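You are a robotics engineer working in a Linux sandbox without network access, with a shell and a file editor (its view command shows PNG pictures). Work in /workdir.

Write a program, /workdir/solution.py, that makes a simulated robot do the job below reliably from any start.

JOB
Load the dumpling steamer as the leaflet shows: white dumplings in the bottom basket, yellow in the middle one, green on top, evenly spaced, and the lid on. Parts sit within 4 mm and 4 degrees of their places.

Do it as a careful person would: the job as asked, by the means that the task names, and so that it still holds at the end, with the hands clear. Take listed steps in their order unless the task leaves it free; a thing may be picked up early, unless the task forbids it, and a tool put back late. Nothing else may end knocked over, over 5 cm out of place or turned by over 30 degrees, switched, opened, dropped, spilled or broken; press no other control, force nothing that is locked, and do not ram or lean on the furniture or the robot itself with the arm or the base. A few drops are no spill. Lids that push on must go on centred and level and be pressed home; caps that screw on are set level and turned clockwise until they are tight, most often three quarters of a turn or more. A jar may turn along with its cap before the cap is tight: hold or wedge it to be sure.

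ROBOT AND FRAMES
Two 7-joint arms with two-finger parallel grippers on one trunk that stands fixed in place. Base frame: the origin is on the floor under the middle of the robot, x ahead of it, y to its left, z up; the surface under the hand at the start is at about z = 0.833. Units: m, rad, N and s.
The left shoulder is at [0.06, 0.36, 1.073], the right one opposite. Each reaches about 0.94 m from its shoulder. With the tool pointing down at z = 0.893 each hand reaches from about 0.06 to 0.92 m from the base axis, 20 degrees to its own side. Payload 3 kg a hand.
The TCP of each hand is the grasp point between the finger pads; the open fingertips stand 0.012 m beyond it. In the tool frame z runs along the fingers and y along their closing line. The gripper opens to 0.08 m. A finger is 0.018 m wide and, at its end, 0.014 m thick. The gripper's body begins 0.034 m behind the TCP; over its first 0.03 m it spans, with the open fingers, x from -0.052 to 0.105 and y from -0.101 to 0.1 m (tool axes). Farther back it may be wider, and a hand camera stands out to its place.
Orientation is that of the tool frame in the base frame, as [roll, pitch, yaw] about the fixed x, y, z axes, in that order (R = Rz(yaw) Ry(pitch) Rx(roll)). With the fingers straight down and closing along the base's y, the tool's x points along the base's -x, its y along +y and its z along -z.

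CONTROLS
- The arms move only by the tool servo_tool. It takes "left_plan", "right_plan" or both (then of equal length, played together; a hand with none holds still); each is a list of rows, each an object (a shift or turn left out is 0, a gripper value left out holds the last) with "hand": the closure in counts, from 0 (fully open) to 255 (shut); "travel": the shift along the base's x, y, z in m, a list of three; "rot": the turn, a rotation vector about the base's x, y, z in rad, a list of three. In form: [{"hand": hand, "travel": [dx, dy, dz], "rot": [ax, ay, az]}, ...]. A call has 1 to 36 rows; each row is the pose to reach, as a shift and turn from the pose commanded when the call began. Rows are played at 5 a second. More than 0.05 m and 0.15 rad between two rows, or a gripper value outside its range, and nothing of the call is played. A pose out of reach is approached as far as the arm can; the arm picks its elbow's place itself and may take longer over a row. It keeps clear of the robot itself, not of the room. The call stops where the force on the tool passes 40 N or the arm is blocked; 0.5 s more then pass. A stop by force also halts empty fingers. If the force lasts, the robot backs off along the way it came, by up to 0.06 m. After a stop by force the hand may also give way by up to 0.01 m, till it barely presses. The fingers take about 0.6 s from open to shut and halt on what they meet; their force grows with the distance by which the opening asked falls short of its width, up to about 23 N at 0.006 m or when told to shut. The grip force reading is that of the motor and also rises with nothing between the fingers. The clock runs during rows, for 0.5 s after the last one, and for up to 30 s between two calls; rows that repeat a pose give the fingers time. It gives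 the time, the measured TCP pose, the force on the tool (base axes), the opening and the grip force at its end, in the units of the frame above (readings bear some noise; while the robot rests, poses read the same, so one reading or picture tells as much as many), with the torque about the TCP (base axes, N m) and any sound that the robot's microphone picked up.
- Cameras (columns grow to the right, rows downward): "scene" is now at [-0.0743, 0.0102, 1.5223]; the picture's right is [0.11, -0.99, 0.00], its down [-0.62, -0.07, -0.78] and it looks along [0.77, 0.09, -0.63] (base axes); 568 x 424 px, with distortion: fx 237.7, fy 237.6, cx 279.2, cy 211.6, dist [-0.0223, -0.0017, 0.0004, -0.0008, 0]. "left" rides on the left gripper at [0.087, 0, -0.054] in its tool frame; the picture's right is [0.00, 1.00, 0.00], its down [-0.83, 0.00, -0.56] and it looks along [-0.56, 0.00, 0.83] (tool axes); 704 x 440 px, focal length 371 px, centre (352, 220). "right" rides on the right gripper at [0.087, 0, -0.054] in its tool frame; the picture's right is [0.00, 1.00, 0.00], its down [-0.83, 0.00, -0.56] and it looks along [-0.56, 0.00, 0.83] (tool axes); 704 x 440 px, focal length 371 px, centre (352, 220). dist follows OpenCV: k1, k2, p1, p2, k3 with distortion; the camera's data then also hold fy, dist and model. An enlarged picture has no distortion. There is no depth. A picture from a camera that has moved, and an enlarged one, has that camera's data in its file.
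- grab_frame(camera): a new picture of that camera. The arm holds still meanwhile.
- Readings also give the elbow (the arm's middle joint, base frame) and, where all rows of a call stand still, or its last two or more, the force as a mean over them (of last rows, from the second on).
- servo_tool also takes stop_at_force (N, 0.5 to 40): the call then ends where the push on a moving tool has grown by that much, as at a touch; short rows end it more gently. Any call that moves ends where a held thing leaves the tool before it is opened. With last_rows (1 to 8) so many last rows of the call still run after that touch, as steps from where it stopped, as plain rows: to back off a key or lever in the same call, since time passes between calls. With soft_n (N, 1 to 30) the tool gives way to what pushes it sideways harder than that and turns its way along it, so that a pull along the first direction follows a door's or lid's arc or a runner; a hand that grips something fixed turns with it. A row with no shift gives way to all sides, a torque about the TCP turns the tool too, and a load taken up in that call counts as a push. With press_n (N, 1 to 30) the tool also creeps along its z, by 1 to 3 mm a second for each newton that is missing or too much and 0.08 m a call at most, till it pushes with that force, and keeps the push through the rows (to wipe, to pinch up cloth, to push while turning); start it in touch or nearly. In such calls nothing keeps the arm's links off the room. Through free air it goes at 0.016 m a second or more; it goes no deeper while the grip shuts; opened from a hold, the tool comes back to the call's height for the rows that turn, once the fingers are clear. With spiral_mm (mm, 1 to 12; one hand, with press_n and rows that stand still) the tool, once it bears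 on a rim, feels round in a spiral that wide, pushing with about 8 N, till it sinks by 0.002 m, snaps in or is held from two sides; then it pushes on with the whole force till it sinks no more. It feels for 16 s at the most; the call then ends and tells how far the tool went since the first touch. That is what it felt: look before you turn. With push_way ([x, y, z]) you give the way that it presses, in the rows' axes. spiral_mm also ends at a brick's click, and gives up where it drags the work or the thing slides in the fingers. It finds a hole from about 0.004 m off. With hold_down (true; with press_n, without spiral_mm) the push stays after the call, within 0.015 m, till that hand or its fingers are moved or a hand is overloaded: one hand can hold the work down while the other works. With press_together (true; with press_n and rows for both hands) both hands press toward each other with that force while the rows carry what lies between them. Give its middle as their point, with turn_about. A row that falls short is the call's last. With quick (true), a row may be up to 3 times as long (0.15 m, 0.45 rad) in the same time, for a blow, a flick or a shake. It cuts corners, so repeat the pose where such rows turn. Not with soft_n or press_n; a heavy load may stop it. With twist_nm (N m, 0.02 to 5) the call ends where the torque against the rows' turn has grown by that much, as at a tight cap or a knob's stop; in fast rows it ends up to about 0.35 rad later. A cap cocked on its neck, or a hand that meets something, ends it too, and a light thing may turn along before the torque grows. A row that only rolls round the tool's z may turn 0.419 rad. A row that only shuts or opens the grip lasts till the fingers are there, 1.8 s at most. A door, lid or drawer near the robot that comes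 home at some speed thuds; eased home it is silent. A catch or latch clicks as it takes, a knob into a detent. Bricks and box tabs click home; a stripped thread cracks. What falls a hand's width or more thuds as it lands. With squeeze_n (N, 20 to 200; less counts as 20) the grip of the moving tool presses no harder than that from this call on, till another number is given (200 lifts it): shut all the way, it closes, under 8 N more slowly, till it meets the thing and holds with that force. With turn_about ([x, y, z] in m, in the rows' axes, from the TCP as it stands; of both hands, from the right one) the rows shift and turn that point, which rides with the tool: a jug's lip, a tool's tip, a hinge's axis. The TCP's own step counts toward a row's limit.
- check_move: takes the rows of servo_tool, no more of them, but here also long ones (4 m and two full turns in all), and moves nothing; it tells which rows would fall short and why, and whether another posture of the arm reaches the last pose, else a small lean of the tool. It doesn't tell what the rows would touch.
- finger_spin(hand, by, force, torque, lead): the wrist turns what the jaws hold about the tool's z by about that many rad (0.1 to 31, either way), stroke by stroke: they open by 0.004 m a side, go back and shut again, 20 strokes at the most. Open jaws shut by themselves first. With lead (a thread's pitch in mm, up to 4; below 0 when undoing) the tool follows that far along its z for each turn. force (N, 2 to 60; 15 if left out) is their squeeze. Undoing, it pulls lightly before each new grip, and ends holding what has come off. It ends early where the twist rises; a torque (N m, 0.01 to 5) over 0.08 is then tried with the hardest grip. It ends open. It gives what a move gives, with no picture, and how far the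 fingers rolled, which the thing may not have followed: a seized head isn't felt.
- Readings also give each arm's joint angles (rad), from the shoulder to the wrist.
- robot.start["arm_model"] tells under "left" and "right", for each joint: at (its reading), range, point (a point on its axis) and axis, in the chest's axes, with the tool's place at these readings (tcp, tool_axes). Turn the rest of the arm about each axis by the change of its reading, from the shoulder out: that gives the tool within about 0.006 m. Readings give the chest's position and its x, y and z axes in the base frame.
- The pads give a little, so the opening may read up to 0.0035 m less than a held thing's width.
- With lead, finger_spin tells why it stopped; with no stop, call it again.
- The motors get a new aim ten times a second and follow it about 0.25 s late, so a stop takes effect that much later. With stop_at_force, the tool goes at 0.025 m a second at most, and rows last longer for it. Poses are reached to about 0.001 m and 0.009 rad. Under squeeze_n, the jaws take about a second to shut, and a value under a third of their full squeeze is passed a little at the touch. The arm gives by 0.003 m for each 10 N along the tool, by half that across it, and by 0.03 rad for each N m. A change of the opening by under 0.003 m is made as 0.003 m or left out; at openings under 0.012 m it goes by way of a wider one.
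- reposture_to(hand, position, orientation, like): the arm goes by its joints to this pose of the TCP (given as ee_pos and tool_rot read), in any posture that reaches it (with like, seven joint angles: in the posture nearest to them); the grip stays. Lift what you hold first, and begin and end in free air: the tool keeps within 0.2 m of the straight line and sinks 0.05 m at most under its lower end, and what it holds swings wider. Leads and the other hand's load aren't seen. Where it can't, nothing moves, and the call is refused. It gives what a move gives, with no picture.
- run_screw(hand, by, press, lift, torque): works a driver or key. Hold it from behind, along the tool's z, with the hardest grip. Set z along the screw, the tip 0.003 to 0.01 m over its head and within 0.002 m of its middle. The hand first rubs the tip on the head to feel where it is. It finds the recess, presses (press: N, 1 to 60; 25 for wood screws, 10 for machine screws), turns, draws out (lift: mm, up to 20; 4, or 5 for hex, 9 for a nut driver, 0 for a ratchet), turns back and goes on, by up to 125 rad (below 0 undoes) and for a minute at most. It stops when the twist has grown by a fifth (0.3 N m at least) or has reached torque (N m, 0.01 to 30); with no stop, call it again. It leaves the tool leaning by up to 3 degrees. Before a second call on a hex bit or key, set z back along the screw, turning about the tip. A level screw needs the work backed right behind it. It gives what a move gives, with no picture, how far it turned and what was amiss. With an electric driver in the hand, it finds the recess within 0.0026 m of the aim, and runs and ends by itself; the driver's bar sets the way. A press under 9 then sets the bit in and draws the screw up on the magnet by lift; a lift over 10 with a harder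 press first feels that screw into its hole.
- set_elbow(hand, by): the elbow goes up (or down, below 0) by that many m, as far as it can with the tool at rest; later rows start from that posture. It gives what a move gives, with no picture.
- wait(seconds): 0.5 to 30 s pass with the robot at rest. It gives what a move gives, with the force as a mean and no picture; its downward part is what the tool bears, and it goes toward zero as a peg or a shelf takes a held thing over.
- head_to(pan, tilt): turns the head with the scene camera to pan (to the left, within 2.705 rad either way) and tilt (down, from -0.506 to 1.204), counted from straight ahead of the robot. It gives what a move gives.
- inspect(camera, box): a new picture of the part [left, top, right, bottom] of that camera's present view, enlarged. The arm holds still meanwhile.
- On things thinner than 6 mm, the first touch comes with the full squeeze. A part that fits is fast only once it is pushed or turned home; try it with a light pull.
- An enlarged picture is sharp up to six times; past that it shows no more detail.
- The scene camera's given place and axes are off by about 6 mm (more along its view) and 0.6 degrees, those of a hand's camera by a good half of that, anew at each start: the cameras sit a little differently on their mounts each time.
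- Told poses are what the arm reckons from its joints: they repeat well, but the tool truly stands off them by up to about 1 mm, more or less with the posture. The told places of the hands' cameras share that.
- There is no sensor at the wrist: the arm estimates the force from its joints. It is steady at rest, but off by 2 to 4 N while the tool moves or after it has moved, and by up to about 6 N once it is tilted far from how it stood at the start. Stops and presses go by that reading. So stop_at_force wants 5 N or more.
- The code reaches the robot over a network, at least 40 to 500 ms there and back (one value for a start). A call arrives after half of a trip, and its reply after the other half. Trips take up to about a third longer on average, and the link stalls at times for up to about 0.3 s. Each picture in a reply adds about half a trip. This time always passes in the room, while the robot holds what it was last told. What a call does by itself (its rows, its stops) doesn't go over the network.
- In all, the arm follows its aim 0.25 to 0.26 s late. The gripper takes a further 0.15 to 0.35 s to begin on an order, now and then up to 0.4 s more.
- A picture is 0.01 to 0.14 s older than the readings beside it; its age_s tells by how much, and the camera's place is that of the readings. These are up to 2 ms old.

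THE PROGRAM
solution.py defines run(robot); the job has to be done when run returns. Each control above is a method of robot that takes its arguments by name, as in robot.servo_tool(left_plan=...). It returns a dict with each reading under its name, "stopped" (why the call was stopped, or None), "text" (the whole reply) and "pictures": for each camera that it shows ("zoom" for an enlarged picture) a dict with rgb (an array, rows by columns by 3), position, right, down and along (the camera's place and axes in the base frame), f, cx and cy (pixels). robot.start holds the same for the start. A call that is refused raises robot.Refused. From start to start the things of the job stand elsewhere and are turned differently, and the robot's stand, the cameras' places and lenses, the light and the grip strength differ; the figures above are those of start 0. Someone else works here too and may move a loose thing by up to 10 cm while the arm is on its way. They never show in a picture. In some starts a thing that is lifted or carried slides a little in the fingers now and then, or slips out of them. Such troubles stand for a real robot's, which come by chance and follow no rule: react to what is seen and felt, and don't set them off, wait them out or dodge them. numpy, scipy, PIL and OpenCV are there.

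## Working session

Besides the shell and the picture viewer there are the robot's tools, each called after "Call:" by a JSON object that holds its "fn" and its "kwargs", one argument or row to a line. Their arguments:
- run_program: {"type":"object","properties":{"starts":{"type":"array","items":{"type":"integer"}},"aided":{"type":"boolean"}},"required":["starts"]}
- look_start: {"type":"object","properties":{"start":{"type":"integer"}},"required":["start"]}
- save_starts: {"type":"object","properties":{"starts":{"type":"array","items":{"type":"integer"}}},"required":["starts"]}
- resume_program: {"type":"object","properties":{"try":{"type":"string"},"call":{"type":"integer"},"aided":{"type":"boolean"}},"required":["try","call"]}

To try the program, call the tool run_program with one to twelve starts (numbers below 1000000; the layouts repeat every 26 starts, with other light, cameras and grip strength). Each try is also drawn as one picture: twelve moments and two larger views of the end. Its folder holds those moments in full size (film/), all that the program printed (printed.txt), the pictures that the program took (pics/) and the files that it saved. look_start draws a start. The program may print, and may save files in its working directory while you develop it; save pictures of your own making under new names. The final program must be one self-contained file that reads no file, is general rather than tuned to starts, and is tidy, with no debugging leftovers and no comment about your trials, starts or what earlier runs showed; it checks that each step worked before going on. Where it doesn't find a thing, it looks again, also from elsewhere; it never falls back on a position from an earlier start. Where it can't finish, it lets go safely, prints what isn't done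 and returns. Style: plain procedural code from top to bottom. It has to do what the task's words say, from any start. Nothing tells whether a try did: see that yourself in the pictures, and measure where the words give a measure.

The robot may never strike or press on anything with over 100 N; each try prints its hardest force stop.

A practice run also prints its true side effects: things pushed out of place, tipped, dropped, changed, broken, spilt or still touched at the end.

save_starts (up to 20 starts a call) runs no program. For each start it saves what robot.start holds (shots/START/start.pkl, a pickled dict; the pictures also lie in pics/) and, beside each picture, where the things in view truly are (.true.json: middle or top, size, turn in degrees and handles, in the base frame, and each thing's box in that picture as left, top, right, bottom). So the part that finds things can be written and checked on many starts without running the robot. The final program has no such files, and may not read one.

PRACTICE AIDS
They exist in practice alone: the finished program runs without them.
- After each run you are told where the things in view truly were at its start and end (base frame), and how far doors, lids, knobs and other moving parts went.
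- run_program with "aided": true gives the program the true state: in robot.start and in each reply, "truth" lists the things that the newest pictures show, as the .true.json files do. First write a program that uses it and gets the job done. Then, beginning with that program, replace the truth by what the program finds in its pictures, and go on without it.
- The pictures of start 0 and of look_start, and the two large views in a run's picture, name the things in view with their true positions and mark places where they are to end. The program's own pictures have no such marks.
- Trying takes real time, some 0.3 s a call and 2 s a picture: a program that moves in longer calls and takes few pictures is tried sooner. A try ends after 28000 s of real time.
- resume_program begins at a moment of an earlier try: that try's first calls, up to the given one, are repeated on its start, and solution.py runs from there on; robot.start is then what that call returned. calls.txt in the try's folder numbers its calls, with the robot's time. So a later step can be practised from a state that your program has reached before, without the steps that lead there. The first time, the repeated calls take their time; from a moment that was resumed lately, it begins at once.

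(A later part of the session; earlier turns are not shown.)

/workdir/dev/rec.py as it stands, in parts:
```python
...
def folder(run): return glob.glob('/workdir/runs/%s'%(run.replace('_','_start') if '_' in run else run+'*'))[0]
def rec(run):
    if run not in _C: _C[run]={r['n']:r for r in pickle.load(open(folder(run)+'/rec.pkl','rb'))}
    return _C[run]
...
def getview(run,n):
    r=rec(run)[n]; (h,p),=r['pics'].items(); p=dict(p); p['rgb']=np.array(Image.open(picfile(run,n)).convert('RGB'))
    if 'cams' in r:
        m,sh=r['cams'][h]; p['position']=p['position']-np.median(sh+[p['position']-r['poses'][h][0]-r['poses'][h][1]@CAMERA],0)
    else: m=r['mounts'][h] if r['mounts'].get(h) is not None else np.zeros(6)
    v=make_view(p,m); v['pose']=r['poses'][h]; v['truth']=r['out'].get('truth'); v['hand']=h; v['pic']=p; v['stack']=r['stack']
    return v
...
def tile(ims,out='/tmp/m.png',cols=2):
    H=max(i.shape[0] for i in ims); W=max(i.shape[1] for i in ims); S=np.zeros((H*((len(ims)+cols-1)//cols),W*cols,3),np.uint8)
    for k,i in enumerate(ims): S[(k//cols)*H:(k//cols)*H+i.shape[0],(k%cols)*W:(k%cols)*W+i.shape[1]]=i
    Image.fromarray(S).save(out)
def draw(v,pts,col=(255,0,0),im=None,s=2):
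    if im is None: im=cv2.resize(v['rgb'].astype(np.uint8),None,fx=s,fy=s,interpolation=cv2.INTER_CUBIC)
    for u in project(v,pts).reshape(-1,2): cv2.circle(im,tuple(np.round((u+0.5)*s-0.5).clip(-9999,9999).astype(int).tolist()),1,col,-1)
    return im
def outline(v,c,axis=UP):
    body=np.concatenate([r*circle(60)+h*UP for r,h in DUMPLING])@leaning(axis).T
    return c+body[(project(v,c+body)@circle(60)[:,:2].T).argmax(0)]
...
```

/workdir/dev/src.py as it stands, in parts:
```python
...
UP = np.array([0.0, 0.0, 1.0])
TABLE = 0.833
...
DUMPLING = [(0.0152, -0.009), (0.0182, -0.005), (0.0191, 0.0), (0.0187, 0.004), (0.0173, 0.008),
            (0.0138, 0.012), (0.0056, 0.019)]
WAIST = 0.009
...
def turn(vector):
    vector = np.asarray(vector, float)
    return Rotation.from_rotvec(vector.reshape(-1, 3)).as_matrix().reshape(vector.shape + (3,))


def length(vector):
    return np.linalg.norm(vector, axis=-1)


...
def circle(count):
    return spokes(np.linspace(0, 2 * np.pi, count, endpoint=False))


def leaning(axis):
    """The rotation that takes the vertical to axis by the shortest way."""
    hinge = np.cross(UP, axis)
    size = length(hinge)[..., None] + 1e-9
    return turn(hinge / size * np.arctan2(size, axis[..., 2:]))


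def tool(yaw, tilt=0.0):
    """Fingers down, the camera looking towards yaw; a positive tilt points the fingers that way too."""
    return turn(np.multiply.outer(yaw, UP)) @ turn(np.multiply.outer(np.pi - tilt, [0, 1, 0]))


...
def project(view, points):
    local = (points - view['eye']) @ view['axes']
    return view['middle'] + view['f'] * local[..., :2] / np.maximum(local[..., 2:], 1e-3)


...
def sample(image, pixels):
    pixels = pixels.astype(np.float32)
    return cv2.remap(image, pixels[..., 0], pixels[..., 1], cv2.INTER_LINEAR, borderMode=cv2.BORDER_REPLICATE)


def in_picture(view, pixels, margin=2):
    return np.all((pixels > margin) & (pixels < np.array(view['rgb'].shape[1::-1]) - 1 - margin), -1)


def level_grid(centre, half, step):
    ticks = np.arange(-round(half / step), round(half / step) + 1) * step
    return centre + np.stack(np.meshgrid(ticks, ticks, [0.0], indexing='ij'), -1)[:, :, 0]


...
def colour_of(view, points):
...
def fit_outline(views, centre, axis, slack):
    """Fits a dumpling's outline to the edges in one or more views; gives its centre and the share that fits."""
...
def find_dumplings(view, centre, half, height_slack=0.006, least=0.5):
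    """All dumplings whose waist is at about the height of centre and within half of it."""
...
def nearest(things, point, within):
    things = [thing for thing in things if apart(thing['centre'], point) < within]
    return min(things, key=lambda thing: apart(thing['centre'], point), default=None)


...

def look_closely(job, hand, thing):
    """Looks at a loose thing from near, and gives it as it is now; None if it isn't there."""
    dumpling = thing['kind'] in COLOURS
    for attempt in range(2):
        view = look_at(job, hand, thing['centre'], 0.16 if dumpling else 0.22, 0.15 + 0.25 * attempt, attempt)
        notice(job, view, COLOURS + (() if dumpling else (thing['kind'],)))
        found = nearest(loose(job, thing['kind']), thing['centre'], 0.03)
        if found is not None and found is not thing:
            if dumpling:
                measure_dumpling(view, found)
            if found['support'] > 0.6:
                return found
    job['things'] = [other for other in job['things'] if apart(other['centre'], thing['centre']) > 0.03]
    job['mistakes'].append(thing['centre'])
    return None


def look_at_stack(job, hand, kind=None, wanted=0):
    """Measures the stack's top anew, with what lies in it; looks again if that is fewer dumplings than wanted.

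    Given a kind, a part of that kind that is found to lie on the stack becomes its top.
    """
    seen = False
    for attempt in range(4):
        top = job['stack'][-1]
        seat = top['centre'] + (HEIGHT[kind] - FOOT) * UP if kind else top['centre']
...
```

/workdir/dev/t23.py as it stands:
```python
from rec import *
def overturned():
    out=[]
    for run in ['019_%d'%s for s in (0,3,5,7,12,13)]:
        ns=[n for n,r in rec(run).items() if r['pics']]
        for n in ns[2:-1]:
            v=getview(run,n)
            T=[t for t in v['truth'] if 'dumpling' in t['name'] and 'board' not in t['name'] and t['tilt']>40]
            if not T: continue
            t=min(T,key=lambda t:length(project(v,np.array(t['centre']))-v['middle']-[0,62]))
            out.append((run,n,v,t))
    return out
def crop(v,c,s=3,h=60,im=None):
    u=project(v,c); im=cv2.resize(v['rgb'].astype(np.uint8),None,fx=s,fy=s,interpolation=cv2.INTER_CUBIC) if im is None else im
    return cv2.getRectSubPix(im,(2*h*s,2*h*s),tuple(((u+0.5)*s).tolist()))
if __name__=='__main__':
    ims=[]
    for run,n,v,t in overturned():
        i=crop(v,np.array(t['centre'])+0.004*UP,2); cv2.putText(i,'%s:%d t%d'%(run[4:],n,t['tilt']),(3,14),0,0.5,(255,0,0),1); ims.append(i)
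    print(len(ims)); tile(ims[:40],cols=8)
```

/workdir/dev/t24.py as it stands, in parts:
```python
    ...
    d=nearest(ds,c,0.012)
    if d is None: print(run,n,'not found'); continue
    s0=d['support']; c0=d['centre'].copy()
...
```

View /tmp/m.png

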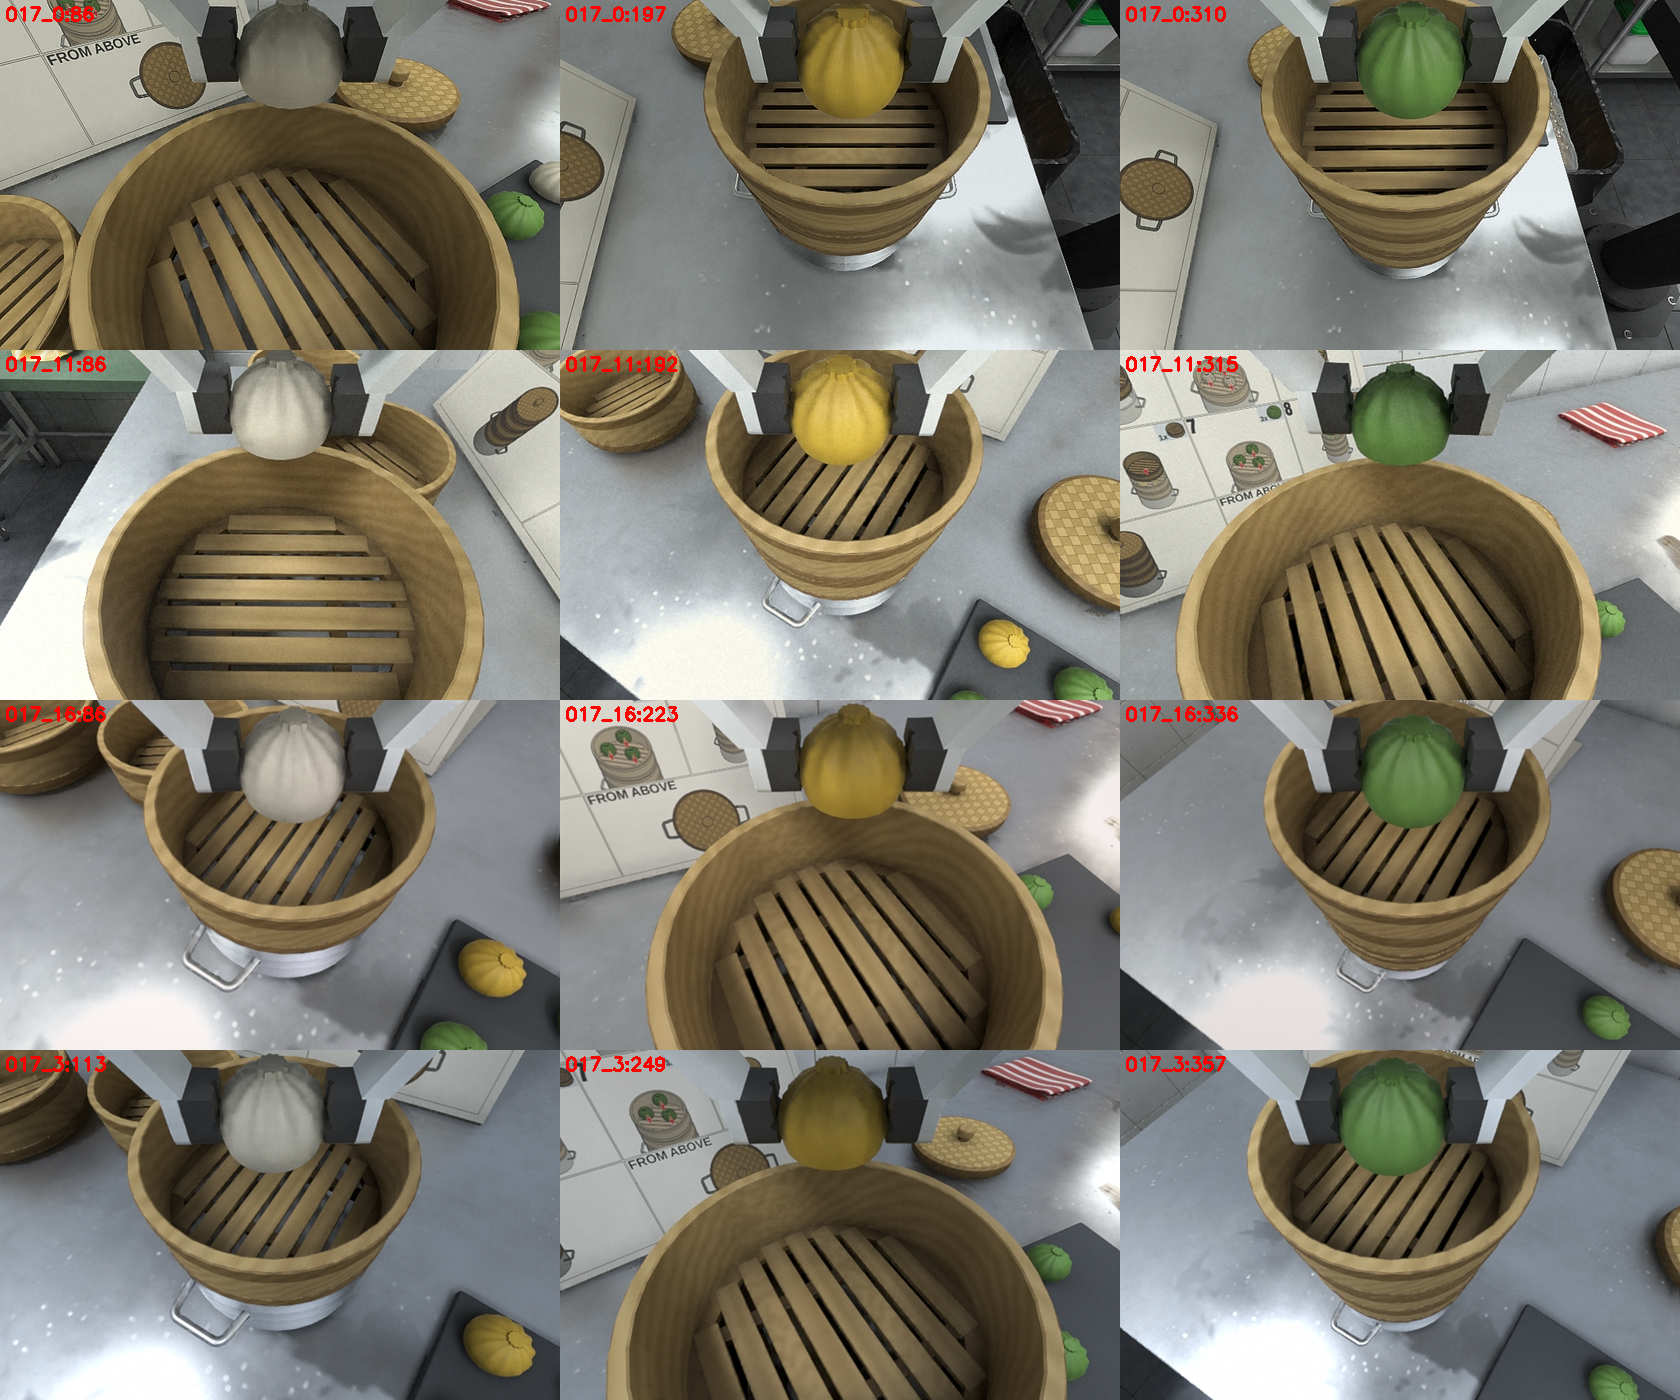

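```bash
cd /workdir/dev && export OMP_NUM_THREADS=1 OPENBLAS_NUM_THREADS=1 && cat > t27.py <<'E'
from rec import *
import re
NEW=[(0.0150,-0.009),(0.0178,-0.0068),(0.0191,0.0),(0.0186,0.004),(0.0162,0.0098),(0.010,0.0152),(0.0050,0.019)]
OLD=list(DUMPLING)
ims=[]
for run in ('017_0','017_11','017_16','017_3'):
    L=open(folder(run)+'/log.txt').read().split('\n')
    plans=[(int(l.split()[0]),float(re.search(r'depth (\S+)',l)[1]),[float(x) for x in re.search(r'put (\S+)',l)[1].split('/')]) for l in L if '< plan_dumpling PLAN' in l]
    for n,r in rec(run).items():
        if r['pics'] and r['stack'][-1] in('sight_basket','sight_dumpling'):
            v=getview(run,n); here,R=v['pose']; depth,put=[p[1:] for p in plans if p[0]<=n][-1]
            c=here+R[:,2]*depth; out=[]
            axis=R@tool(*np.radians(put)).T@UP
            for prof in (OLD,NEW):
                src.DUMPLING[:]=prof
                f,s=fit_outline([v],c,axis,[0.003]*3)
                out.append('%.2f %s'%(s,np.round((f-c)@R*1e3,1)))
            T=[t for t in v['truth'] if 'dumpling' in t['name'] and length(np.array(t['centre'])-c)<0.015]
            print(run,n,r['stack'][-1][6:],colour_of(v,c+level_grid(np.zeros(3),0.008,0.002)@v['axes'].T),*out,[(np.round((np.array(t['centre'])-0.005*axis-c)@R*1e3,1),t['tilt']) for t in T])
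E
python t27.py | sort -k3,3 -s | cut -c1-170
```

```text
017_0 86 basket white 0.60 [-2.4  0.2  0.6] 0.70 [-3.2  0.1  1.2] [(array([-0.4,  0.5, -0.6]), 0)]
017_0 110 basket white 0.68 [-1.5  0.2  0.9] 0.75 [-2.1  0.2  0.7] [(array([ 0.6, -0.3, -1. ]), 0)]
017_0 135 basket white 0.53 [-2.3  1.   1.3] 0.70 [-2.7  0.5  1.2] [(array([-0.2,  1.2, -0.1]), 0)]
017_0 197 basket yellow 0.68 [ 0.2 -0.1  0.2] 0.73 [-4.2  0.3  3.7] [(array([ 0.9,  0.2, -1.3]), 0)]
017_0 222 basket yellow 0.83 [-3.1  0.2  1.7] 0.90 [-3.2  0.2  1.4] [(array([-0.2,  0.2, -0.5]), 0)]
017_0 250 basket yellow 0.53 [-1.2  0.3 -0.2] 0.78 [-3.7  0.3  2.2] [(array([-0.5, -0.2,  0. ]), 0)]
017_0 310 basket green 0.68 [ 1.4 -0.6  0.6] 0.80 [ 0.3 -0.2  0.8] [(array([ 2.7, -0.1, -0. ]), 0)]
017_0 334 basket green 0.77 [-1.  -0.2  0.7] 0.82 [-1.9 -0.5  0.7] [(array([-0.5,  0.5, -0.7]), 0)]
017_0 359 basket green 0.83 [-3.3  0.4  2.1] 0.90 [-3.1  0.5  1.8] [(array([-0. ,  0.9, -0.1]), 0)]
017_11 86 basket white 0.78 [-2.7  0.3  1.1] 0.82 [-3.   0.4  1.1] [(array([-0.9,  0.1, -0.5]), 0)]
017_11 110 basket white 0.83 [-1.7  0.1  1.2] 0.87 [-1.7  0.3  1. ] [(array([0.5, 0.2, 0.6]), 0)]
017_11 133 basket white 0.78 [-0.1  0.7  0.9] 0.80 [-1.2  0.3  1.2] [(array([1.3, 0.9, 0.2]), 1)]
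017_11 192 basket yellow 0.73 [-1.4 -0.2  0.1] 0.77 [-1.9 -0.1 -0.2] [(array([-0.5, -0.1, -0.9]), 0)]
017_11 228 basket yellow 0.77 [-3.2 -0.2  2.5] 0.82 [-3.  -0.1  2.1] [(array([-0.5, -0.3,  1.3]), 0)]
017_11 253 basket yellow 0.80 [-2.6  0.6  1.4] 0.93 [-2.8  0.3  1.3] [(array([ 0.1,  0.1, -0.4]), 0)]
017_11 315 basket green 0.80 [-3.1  0.9  3.6] 0.88 [-3.   0.8  3.4] [(array([-0.1,  0.3,  1.5]), 1)]
017_11 340 basket green 0.70 [-3.  -0.2  2.4] 0.83 [-4.5 -0.1  3. ] [(array([-0.3, -0.4,  0.4]), 0)]
017_11 375 basket green 0.68 [-1.8 -0.6  1.9] 0.63 [-0.6 -0.6 -0. ] [(array([ 1. , -0.3, -0. ]), 0)]
017_11 407 basket green 0.88 [-2.6  0.3  1.1] 0.80 [-3.2  0.   1.2] [(array([-0.7, -0.4, -0. ]), 0)]
017_16 86 basket white 0.67 [0.1 0.4 0. ] 0.80 [-1.5 -0.   0.9] [(array([-0.4, -0. , -0.1]), 0)]
017_16 110 basket white 0.78 [-1.9  0.9  1.5] 0.87 [-2.2  0.8  1.5] [(array([0.2, 1.2, 0.6]), 0)]
017_16 163 basket white 0.73 [ 0.6  0.1 -0.9] 0.73 [-0.9 -0.1 -0.2] [(array([ 0.7, -0.1, -1.1]), 0)]
017_16 223 basket yellow 0.90 [-2.3 -0.2  1.6] 0.83 [-2.8 -0.4  1.6] [(array([-0.5,  0.7,  1. ]), 0)]
017_16 247 basket yellow 0.77 [-2.1 -0.1  1.1] 0.80 [-2.6 -0.4  1. ] [(array([-0.2, -0.9, -0.6]), 0)]
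017_16 275 basket yellow 0.75 [-0.4 -0.7 -0.2] 0.77 [-1.5 -0.6  0.4] [(array([-0.5, -0.1, -0.5]), 0)]
017_16 336 basket green 0.73 [ 0.2 -0.6 -0.3] 0.77 [-1.5 -0.6  0.5] [(array([-0.9,  0.3,  0.2]), 0)]
017_16 360 basket green 0.68 [-0.5 -0.4  1.8] 0.73 [-0.7 -0.1  1.5] [(array([1.4, 0. , 0.8]), 0)]
017_16 384 basket green 0.65 [-3.   0.1  1.8] 0.82 [-2.8  0.4  1.5] [(array([ 0.7,  0.7, -0.4]), 0)]
017_3 113 basket white 0.72 [-1.7 -0.2  0.9] 0.83 [-2.9  0.2  1.1] [(array([-0.6, -0.1,  0.4]), 0)]
017_3 137 basket white 0.80 [-2.6  0.   0.9] 0.85 [-3.1  0.1  1.1] [(array([-0.4, -0.1, -0.8]), 0)]
017_3 190 basket white 0.72 [-1.1 -0.2  1.4] 0.75 [-2.1 -0.1  1.8] [(array([-1.3,  0.3,  1.3]), 0)]
017_3 249 basket yellow 0.87 [-4.1  0.9  1.4] 0.93 [-4.2  1.   1.1] [(array([-1.6,  0.9, -0.8]), 0)]
017_3 272 basket yellow 0.73 [-1.3  0.6  1.2] 0.72 [-2.4  0.1  1.5] [(array([-0.6,  0.3, -0.1]), 0)]
017_3 297 basket yellow 0.72 [-1.4 -0.5  1.7] 0.73 [-2.2 -0.2  1.6] [(array([-0.1,  0.3,  0.4]), 0)]
017_3 357 basket green 0.85 [-1.5 -0.2 -0.1] 0.82 [-2.5  0.   0.1] [(array([-0.8, -0.4, -1.2]), 0)]
017_3 381 basket green 0.73 [-0.1  0.   1.1] 0.77 [-1.2  0.2  1.3] [(array([0.3, 0.9, 0.4]), 0)]
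017_3 406 basket green 0.78 [-2.9  0.3  2. ] 0.87 [-3.4  0.3  2.1] [(array([-0. ,  0. ,  0.7]), 0)]
017_0 77 dumpling white 0.33 [ 2.5 -1.4 -3. ] 0.33 [ 4.9 -2.  -0.3] []
017_0 101 dumpling grey 0.40 [-1.5  0.   1.9] 0.42 [ 0.2  2.2 -0.4] []
017_0 126 dumpling grey 0.28 [ 1.  -1.2 -0.5] 0.47 [0.4 2.2 1.5] []
017_0 187 dumpling grey 0.48 [-1.4 -3.   1.3] 0.62 [1.4 1.6 0.8] []
017_0 213 dumpling grey 0.25 [-1.1  3.3  1.1] 0.28 [ 1.9  0.5 -0.4] []
017_0 239 dumpling grey 0.37 [-0.3 -0.5  0.9] 0.35 [-0.7  2.8 -1.5] []
017_0 301 dumpling grey 0.40 [-3.8 -0.7  3. ] 0.43 [3.6 1.7 0.1] []
017_0 325 dumpling grey 0.45 [-2.3  0.3  1.6] 0.52 [-1.   0.2  1.8] []
017_0 349 dumpling grey 0.55 [-2.7  0.2  1.5] 0.50 [0.1 3.6 0.4] []
017_11 77 dumpling grey 0.52 [0.9 1.  0.5] 0.45 [-3.1  0.1  2.2] []
017_11 101 dumpling yellow 0.50 [ 1.9 -2.8  0.7] 0.55 [-3.4  0.3  0.8] []
017_11 124 dumpling grey 0.40 [ 0.8 -0.2 -0.7] 0.53 [-0.9  2.7  0.9] []
017_11 183 dumpling grey 0.53 [ 3.2  1.3 -1.3] 0.53 [-0.1  0.3  1.6] []
017_11 206 dumpling grey 0.55 [ 0.1 -2.5 -1.4] 0.60 [-0.4 -0.2  0.3] []
017_11 219 dumpling grey 0.47 [-0.9 -0.4  0.6] 0.52 [ 0.8 -0.4 -0.5] []
017_11 244 dumpling grey 0.38 [ 2.  -2.2 -1.4] 0.40 [ 1.   0.  -1.3] []
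017_11 306 dumpling white 0.48 [-0.5  0.2 -1.1] 0.50 [ 2.4 -2.1 -2.4] []
017_11 330 dumpling grey 0.43 [-2.5 -0.8  2.6] 0.47 [ 1.2  2.  -2.3] []
017_11 366 dumpling grey 0.43 [-0.1  0.7  0.7] 0.38 [ 1.9  0.8 -2.8] []
017_11 398 dumpling bamboo 0.43 [-1.8 -0.6  1. ] 0.50 [-2.4 -0.9  1. ] []
017_16 77 dumpling grey 0.38 [-0.3 -0.1  0.1] 0.30 [ 1.8  0.9 -0.1] []
017_16 101 dumpling grey 0.28 [ 0.2 -1.  -1. ] 0.30 [1.5 1.9 1.7] []
017_16 126 dumpling white 0.40 [ 3.5 -2.2 -0.5] 0.33 [-1.9 -0.5  1.6] []
017_16 154 dumpling grey 0.32 [ 0.2  3.7 -1.1] 0.42 [ 2.3 -1.5 -1.2] []
017_16 214 dumpling grey 0.30 [-0.3  3.   0. ] 0.28 [ 1.7  2.7 -0.1] []
017_16 238 dumpling grey 0.20 [-2.2 -1.1 -0.9] 0.20 [-1.2 -2.9 -0.9] []
017_16 266 dumpling grey 0.20 [-1.4  0.8 -0.8] 0.25 [ 0.6 -1.2 -4.9] []
017_16 327 dumpling grey 0.23 [ 1.6 -0.6 -3.9] 0.30 [ 2.4 -1.5 -1.4] []
017_16 351 dumpling grey 0.37 [ 2.8  3.2 -1.3] 0.23 [ 0.9 -1.1 -1.6] []
017_16 374 dumpling bamboo 0.25 [ 0.5 -2.7 -2.1] 0.33 [-0.9  0.2  0.2] []
017_3 100 dumpling grey 0.62 [-1.8  0.7  1.8] 0.48 [0.7 0.6 0.2] []
017_3 127 dumpling grey 0.43 [-0.4  3.4 -1.2] 0.40 [1.4 1.  0.9] []
017_3 153 dumpling grey 0.47 [ 2.4 -2.1 -0.6] 0.42 [ 2.3 -2.2 -1. ] []
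017_3 181 dumpling grey 0.48 [-2.4  0.3 -0.4] 0.60 [-3.4  0.6 -0.1] []
017_3 240 dumpling grey 0.27 [ 2.4 -3.5  3.2] 0.20 [ 1.  -2.4 -0.9] []
017_3 263 dumpling grey 0.45 [ 2.8  0.6 -0.7] 0.33 [-0.4  1.5 -0.2] []
017_3 288 dumpling grey 0.18 [0.3 1.3 0.2] 0.27 [-1.8  2.8  1.6] []
017_3 348 dumpling grey 0.47 [ 1.2 -1.4 -0.3] 0.43 [ 3.4 -1.1 -1.1] []
017_3 372 dumpling grey 0.22 [ 2.3  0.5 -0.8] 0.30 [ 2.5 -0.2 -0.8] []
017_3 397 dumpling white 0.32 [-1.5  0.4 -0.1] 0.37 [ 3.1 -1.7 -2.3] []
```

```bash
cd /workdir/dev && export OMP_NUM_THREADS=1 OPENBLAS_NUM_THREADS=1 && python t23.py; cat t14.py; cat data.py | head -60; python - <<'E'
from rec import *
v=getview('017_0',86); print([t for t in v['truth'] if 'dumpling' in t['name']][0])
E
```

```text
32
import sys,pickle,time,numpy as np
sys.path.insert(0,'dev')
import src
from src import *
from multiprocessing import Pool
np.set_printoptions(precision=3,suppress=True,linewidth=200)
V=pickle.load(open('dev/views.pkl','rb'))
def kind_of(t):
    for k in list(HEIGHT)+list(COLOURS):
        if k in t['name']: return k
def work(a):
    p,m=a; v=make_view(p,m); out=[]; t0=time.time()
    job={'things':[],'stack':[],'mistakes':[]}
    notice(job,v,COLOURS+('basket','lid','pot')); t1=time.time()-t0
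    used=set()
    for th in job['things']:
        T=[t for t in p['truth'] if kind_of(t)==th['kind'] and apart(np.array(t['centre']),th['centre'])<0.02]
        if not T: out.append(('false',p['id'],th['kind'],th['centre'],th['support'])); continue
        t=T[0]; used.add(id(t)); e=(th['centre']-t['centre'])[:2]*1e3; g=np.nan
        if th['kind'] in GRAIN_FOLD: g=np.degrees(wrap(th['grain']-np.radians(t['yaw']),2*np.pi/GRAIN_FOLD[th['kind']]))
        if th['kind']=='pot': h=find_handles(v,th); g=np.degrees(h) if h is not None else np.nan
        out.append(('ok',p['id'],th['kind'],length(e),g,length(th['centre']-v['eye']),th['support']))
    for t in p['truth']:
        k=kind_of(t); c=np.array(t['centre']); px=project(v,c)
        if k and id(t) not in used:
            mg=370*(0.03 if k in COLOURS else 0.085)/length(c-v['eye'])
            if in_picture(v,px,mg) and px[1]+mg<330 and length(c-v['eye'])<0.6: out.append(('miss',p['id'],k,c,px))
    if p['hand']=='right':
        D=[t['centre'] for t in job['things'] if t['kind'] in COLOURS]; B=[t for t in p['truth'] if 'board' in t['name']]
        if D and B:
            b=find_board(v,np.median(D,0)); out.append(('board',p['id'],None if b is None else np.r_[(b['centre']-B[0]['centre'])[:2]*1e3,np.degrees(wrap(b['angle']-np.radians(B[0]['yaw']),np.pi/2))]))
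    return out+[('time',t1)]
if __name__=='__main__':
    with Pool(2) as P: R=sum(P.map(work,V),[])
    pickle.dump(R,open('dev/t14.pkl','wb'))
    for r in R:
        if r[0] in('false','miss'): print(r)
    for k in list(HEIGHT)+list(COLOURS):
        a=np.array([r[3:] for r in R if r[0]=='ok' and r[2]==k]); near=a[a[:,2]<0.3]
        print(k,len(a),'err mean/max',a[:,0].mean(),a[:,0].max(),'near',near[:,0].mean(),near[:,0].max(),'ang near',np.nanmean(near[:,1]),np.nanstd(near[:,1]),np.isnan(near[:,1]).sum(),'all',np.nanstd(a[:,1]))
    print('board',[(r[1],r[2]) for r in R if r[0]=='board' and (r[2] is None or abs(r[2]).max()>5)], sum(r[0]=='board' for r in R))
    print('time',np.mean([r[1] for r in R if r[0]=='time']))
import pickle,json,glob,numpy as np
from scipy.spatial.transform import Rotation as Rot
def start_pics(s):
    st=pickle.load(open(f'/workdir/shots/{s}/start.pkl','rb')); out=[]
    for h in ('left','right'):
        p=dict(st['pictures'][h]); p['hand']=h; p['opening']=st[h+'_opening']
        p['pose']=(np.array(st[h+'_ee_pos']),Rot.from_euler('xyz',st[h+'_tool_rot']).as_matrix())
        T={}
        for f in glob.glob(f'/workdir/shots/{s}/pics/*.true.json'):
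            j=json.load(open(f)); j=j if isinstance(j,list) else j.get('things',j)
            for t in j:
                c=t.get('centre',t.get('middle')); t['centre']=c; T[tuple(c)]=t
        p['truth']=list(T.values()); p['id']=f'S{s}{h[0]}'; out.append(p)
    return out
def run13(s):
    P=[pickle.load(open(f'/workdir/runs/013_start{s}/v{k:02d}.pkl','rb')) for k in range(16)]
    T={tuple(t['centre']):t for p in P[:14] for t in p['truth']}
    for k,p in enumerate(P):
        p['id']=f'R{s}v{k}'
        if k<14: p['truth']=list(T.values())
    return P
{'name': 'white dumpling', 'centre': [0.625, 0.011, 0.847], 'size': [0.037, 0.037, 0.028], 'yaw': 100.0, 'tilt': 0, 'foot_top_z': [0.833, 0.861]}
```

View /tmp/m.png

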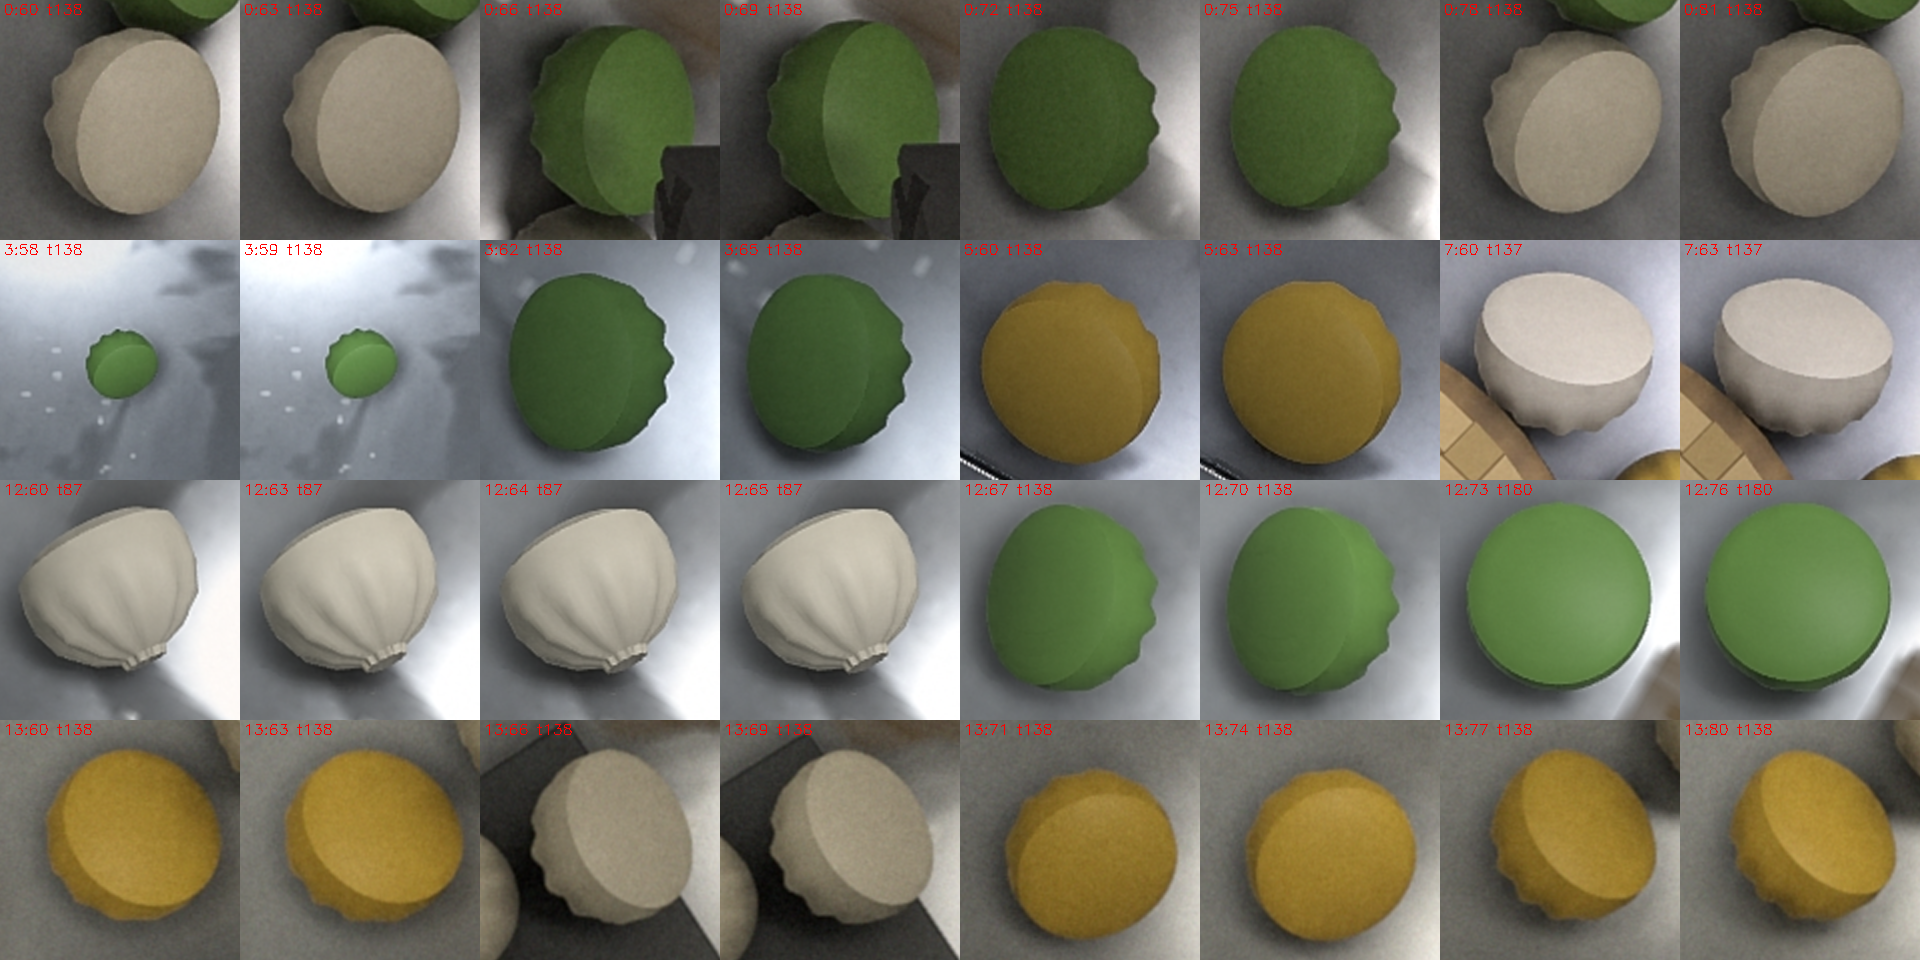

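```bash
cd /workdir/dev && export OMP_NUM_THREADS=1 OPENBLAS_NUM_THREADS=1 && cat > t28.py <<'E'
from t23 import *
import time
src.DUMPLING[:]=[(0.0150,-0.009),(0.0178,-0.0068),(0.0191,0.0),(0.0186,0.004),(0.0162,0.0098),(0.010,0.0152),(0.0050,0.019)]
DUMPLING=src.DUMPLING
P=dict(faint=0.008,blur=0.8,w_sil=1.0,w_base=1.0,w_pleat=1.0,w_crown=0.5)
def prep(v):
    s=v['du']+1j*v['dv']; e=(s**2).sum(-1)/((abs(s)**2).sum(-1)+P['faint']**2)
    v['edges']=cv2.GaussianBlur(np.dstack([e.real,e.imag]).astype(np.float32),(0,0),P['blur']); return v
def match(v,pixels,normals):
    return (sample(v['edges'],pixels)@[1,1j]*(normals@[1,-1j])**2).real
def sil(v,centre,axis):
    body=np.concatenate([r*circle(60)+h*UP for r,h in DUMPLING])@leaning(axis).T
    n=circle(60)[:,:2]; px=project(v,centre+body); px=px[(px@n.T).argmax(0)]
    return (match(v,px[None],n)[0]*in_picture(v,px)).mean()
# radius, height, slope of the face, along meridian?, weight
def marks(): return [(0.0178,-0.0068,-1.3,0,P['w_base']),(0.0186,0.004,0.2,1,P['w_pleat']/3),(0.0162,0.0098,0.6,1,P['w_pleat']/3),(0.012,0.013,0.85,1,P['w_pleat']/3),(0.008,0.015,0.9,1,P['w_pleat']/3),(0.0052,0.016,1.2,0,P['w_crown'])]
def find_axis(v,middle,parts=False):
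    sight=(v['eye']-middle)/length(v['eye']-middle); best=sight; normals=circle(36)[:,:2]
    centre=middle
    for spacing,half,step in ((0.16,3.14,0.001),(0.04,0.2,0.0004)):
        leans=level_grid(np.zeros(3),half,spacing).reshape(-1,3)
        axes=turn(leans[length(leans)<half])[:,:,2]@leaning(best).T
        out=circle(36)@leaning(axes).transpose(0,2,1); up=axes[:,None]; c=middle-0.003*up
        body=project(v,np.concatenate([c+r*out+h*up for r,h in DUMPLING],1))
        pix=[np.take_along_axis(body,(body@normals.T).argmax(1)[...,None],1)]; vote=[np.tile(P['w_sil']*(normals@[1,-1j])**2,(len(axes),1))]
        for r,h,slope,mer,w in marks():
            p=c+r*out+h*up; facing=(np.cos(slope)*out+np.sin(slope)*up)@sight
            t=np.cos(slope)*up-np.sin(slope)*out if mer else np.cross(up,out)
            pix.append(project(v,p)); t=(project(v,p+1e-4*t)-pix[-1])@[1,-1j]
            inner=(np.max(body@normals.T,1)[:,None]-pix[-1]@normals.T).min(-1)>3
            vote.append(-w*(t/abs(t))**2*(facing>0.15)*inner)
        pix,vote=np.concatenate(pix,1),np.concatenate(vote,1)
        shifts=level_grid(np.zeros(3),3*step,step).reshape(-1,3)@v['axes'].T
        sc=np.array([((sample(v['edges'],pix+s)@[1,1j])*vote).real.sum(1)/36 for s in project(v,middle+shifts)-project(v,middle)])
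        i,j=np.unravel_index(sc.argmax(),sc.shape)
        if half>3: rival=sc.max(0)[axes@axes[j]<np.cos(0.6)].max()
        best,middle=axes[j],middle+shifts[i]
    return best,middle-0.003*best,sc.max(),rival
def near_views(runs=('017_0','017_11','017_16','017_3'),where=('look_closely','look_at_stack')):
    for run in runs:
        for n,r in rec(run).items():
            if r['pics'] and r['stack'] and r['stack'][-1] in where:
                v=getview(run,n)
                for t in v['truth']:
                    c=np.array(t['centre'])
                    if 'dumpling' in t['name'] and 'board' not in t['name'] and length(c-v['eye'])<0.27 and length(project(v,c)-v['middle']-[0,62])<(25 if r['stack'][-1]=='look_closely' else 90):
                        yield run,n,v,t
if __name__=='__main__':
  ims=[]
  for run,n,v,t in overturned():
    prep(v); c=np.array(t['centre']); t0=time.time()
    d=nearest(find_dumplings(v,np.r_[c[:2],TABLE+WAIST+0.005],0.03),c,0.012)
    if d is None: print(run,n,'not found'); continue
    a,cc,s,rv=find_axis(v,d['centre']+0.003*UP); cc,_=fit_outline([v],cc,a,[0.01,0.01,0.006])
    a,cc,s,rv=find_axis(v,cc+0.003*a); cc,_=fit_outline([v],cc,a,[0.01,0.01,0.006])
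    print(run,n,t['tilt'],d['kind'],'up %.2f'%sil(v,d['centre'],UP),'| tilt %.0f az %.0f score %.2f rival %.2f sil %.2f'%(np.degrees(np.arccos(a[2])),np.degrees(np.arctan2(a[1],a[0])),s,rv,sil(v,cc,a)),np.round((cc+0.005*a-c)*1e3,1),'%.1fs'%(time.time()-t0))
    im=draw(v,outline(v,cc,a),s=2); im=draw(v,cc-0.0068*a+0.0178*circle(30)@leaning(a).T,(0,0,255),im)
    i=crop(v,c+0.004*UP,2,im=im); cv2.putText(i,'%s:%d t%d'%(run[4:],n,t['tilt']),(3,14),0,0.5,(255,0,0),1); ims.append(i)
  tile(ims,cols=8)
E
python t28.py
```

```text
019_0 60 138 white up 0.72 | tilt 139 az -2 score 1.16 rival 0.99 sil 0.80 [ 0.2 -1.3 -0.2] 1.5s
019_0 63 138 white up 0.74 | tilt 137 az 2 score 1.17 rival 1.06 sil 0.83 [ 0.3 -1.4  0.3] 1.5s
019_0 66 138 green up 0.43 | tilt 141 az 38 score 0.94 rival 0.81 sil 0.61 [-1.2  0.  -1.9] 1.5s
019_0 69 138 green up 0.41 | tilt 138 az 36 score 0.95 rival 0.80 sil 0.59 [-0.6 -0.3 -0.6] 1.5s
019_0 72 138 green up 0.74 | tilt 53 az -157 score 1.13 rival 0.93 sil 0.85 [-2.  -0.8  5.3] 1.5s
019_0 75 138 green up 0.72 | tilt 55 az -171 score 1.13 rival 0.92 sil 0.80 [-2.5 -0.3  5. ] 1.4s
019_0 78 138 white up 0.77 | tilt 139 az -3 score 1.15 rival 1.05 sil 0.83 [ 0.3 -1.3 -1. ] 1.6s
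019_0 81 138 white up 0.74 | tilt 137 az -5 score 1.12 rival 1.03 sil 0.82 [ 0.1 -1.5  0.5] 1.6s
019_3 58 138 green up 0.80 | tilt 34 az -88 score 1.20 rival 1.12 sil 0.84 [ 3.  -3.5  2.1] 1.6s
019_3 59 138 green up 0.79 | tilt 53 az 119 score 1.19 rival 1.12 sil 0.73 [ 0.8  5.2 11. ] 1.4s
019_3 62 138 green up 0.79 | tilt 47 az -173 score 1.29 rival 1.20 sil 0.81 [-1.7  2.   7. ] 1.5s
019_3 65 138 green up 0.77 | tilt 52 az 174 score 1.28 rival 1.12 sil 0.82 [-1.7  1.6  3.2] 1.6s
019_5 60 138 yellow up 0.91 | tilt 42 az -101 score 1.27 rival 1.22 sil 0.93 [-0.7  0.   6.5] 1.5s
019_5 63 138 yellow up 0.94 | tilt 148 az -73 score 1.25 rival 1.17 sil 0.94 [ 0.9  0.4 -2.6] 1.5s
019_7 60 137 white up 0.66 | tilt 137 az 102 score 1.16 rival 1.02 sil 0.83 [-0.3  0.6 -1.5] 1.4s
019_7 63 not found
019_12 60 87 white up 0.58 | tilt 96 az 141 score 1.22 rival 1.07 sil 0.79 [ 0.5  0.2 -2.6] 1.4s
019_12 63 87 white up 0.64 | tilt 101 az 143 score 1.20 rival 1.14 sil 0.85 [ 0.7 -0.2 -3. ] 1.6s
019_12 64 87 white up 0.61 | tilt 102 az 141 score 1.23 rival 1.13 sil 0.84 [ 0.6 -0.1 -3.2] 1.6s
019_12 65 87 white up 0.63 | tilt 100 az 143 score 1.20 rival 1.14 sil 0.85 [ 0.4 -0.2 -3. ] 1.6s
019_12 67 138 green up 0.81 | tilt 38 az -29 score 1.18 rival 1.14 sil 0.80 [5.  0.2 6.4] 1.5s
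019_12 70 138 green up 0.81 | tilt 58 az 169 score 1.21 rival 1.08 sil 0.81 [-2.   2.1  4.2] 1.5s
019_12 73 180 green up 0.97 | tilt 54 az 113 score 1.32 rival 1.26 sil 0.96 [-1.4  3.3  6.7] 1.5s
019_12 76 180 green up 0.98 | tilt 178 az 30 score 1.30 rival 1.25 sil 0.94 [ 0.5 -0.  -1.6] 1.6s
019_13 60 138 yellow up 0.92 | tilt 141 az 62 score 1.27 rival 1.15 sil 0.93 [-0.7  0.6 -2.3] 1.6s
019_13 63 138 yellow up 0.88 | tilt 139 az 61 score 1.26 rival 1.14 sil 0.90 [-0.6  0.5 -2.2] 1.4s
019_13 66 138 white up 0.63 | tilt 140 az 49 score 1.11 rival 1.00 sil 0.80 [-0.8  0.6 -0.4] 1.5s
019_13 69 138 white up 0.59 | tilt 139 az 49 score 1.13 rival 0.95 sil 0.80 [-0.6  0.5 -0.1] 1.6s
019_13 71 138 yellow up 0.85 | tilt 141 az -37 score 1.23 rival 1.16 sil 0.93 [-1.5 -0.1 -2.3] 1.4s
019_13 74 138 yellow up 0.94 | tilt 57 az 161 score 1.25 rival 1.20 sil 0.94 [-8.   3.3  5.8] 1.5s
019_13 77 138 yellow up 0.72 | tilt 141 az 61 score 1.17 rival 1.05 sil 0.84 [-1.1  0.  -3.1] 1.4s
019_13 80 138 yellow up 0.75 | tilt 140 az 59 score 1.18 rival 1.06 sil 0.86 [-0.8 -0.2 -2.5] 1.4s
```

View /tmp/m.png

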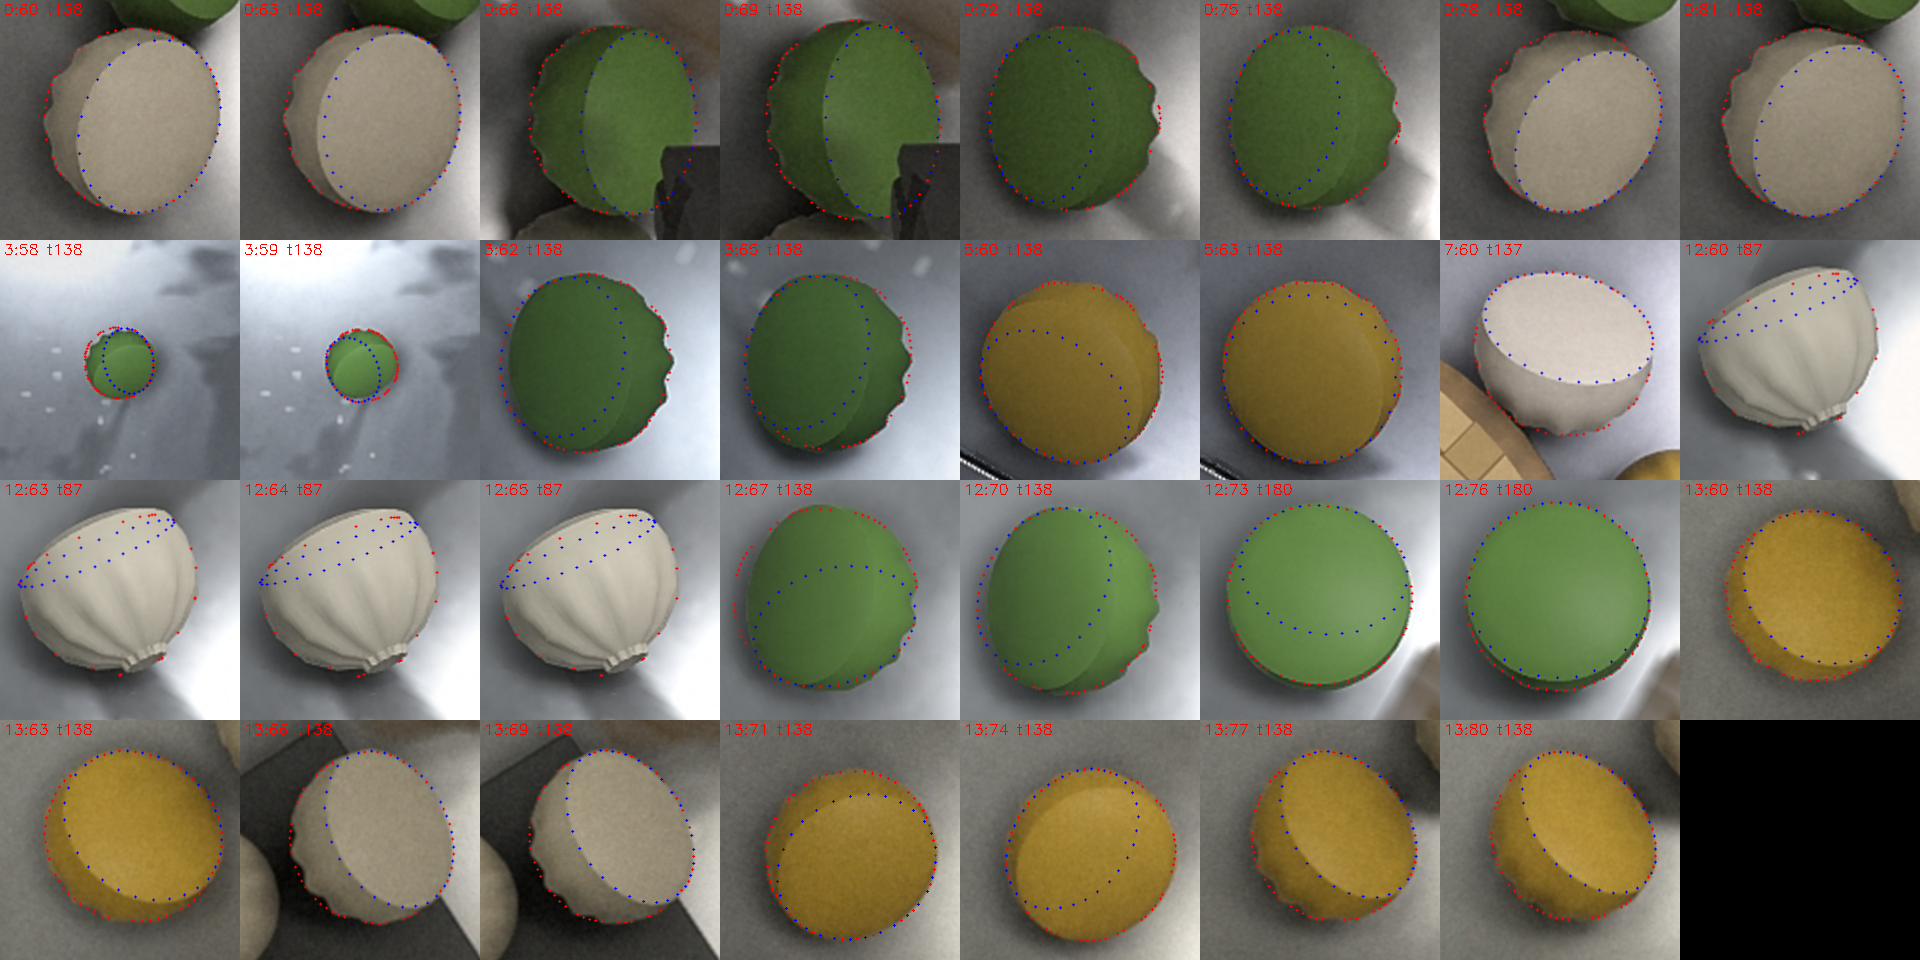

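```bash
cd /workdir/dev && export OMP_NUM_THREADS=1 OPENBLAS_NUM_THREADS=1 && cat > t29.py <<'E'
from t28 import *
import os
# cached small crops: (id, view, truth)
def small(v,c,h=90):
    u=np.round(project(v,c)).astype(int); x0,y0=max(0,u[0]-h),max(0,u[1]-h)
    w={k:v[k] for k in ('eye','axes','f')}; w['middle']=v['middle']-[x0,y0]
    for k in ('rgb','log','du','dv'): w[k]=v[k][y0:u[1]+h,x0:u[0]+h].copy()
    return w
if __name__=='__main__':
    S=[]
    for run,n,v,t in overturned()+list(near_views()):
        c=np.array(t['centre'])
        if length(c-v['eye'])>0.3: continue
        inb=c[2]>0.9
        d=nearest(find_dumplings(v,np.r_[c[:2],c[2]-0.005 if inb else TABLE+WAIST+0.005],0.03,0.001 if inb else 0.006,0.35),c,0.012)
        if d is None: print('nf',run,n); continue
        S.append((run+':%d'%n,small(v,c),t,d))
    pickle.dump(S,open('t29.pkl','wb')); print(len(S),sum(s[2]['tilt']>40 for s in S),[s[2]['tilt'] for s in S if 2<s[2]['tilt']<=40])
    ims=[]
    for i,v,t,d in S[::5][:32]:
        rgb=v['rgb']; sm=cv2.GaussianBlur(rgb,(0,0),1.0); g=sm.mean(-1); hp=(g-cv2.GaussianBlur(g,(0,0),3))/(cv2.GaussianBlur(g,(0,0),10)+12)
        im=np.repeat((128+hp*3000).clip(0,255).astype(np.uint8)[...,None],3,2); im=cv2.resize(im,None,fx=2,fy=2)
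        ims.append(crop(v,d['centre'],2,im=im))
    tile(ims,cols=8)
E
python t29.py
```

```text
nf 019_7 63
nf 017_0 399
nf 017_11 445
nf 017_16 442
nf 017_3 445
55 29 []
```

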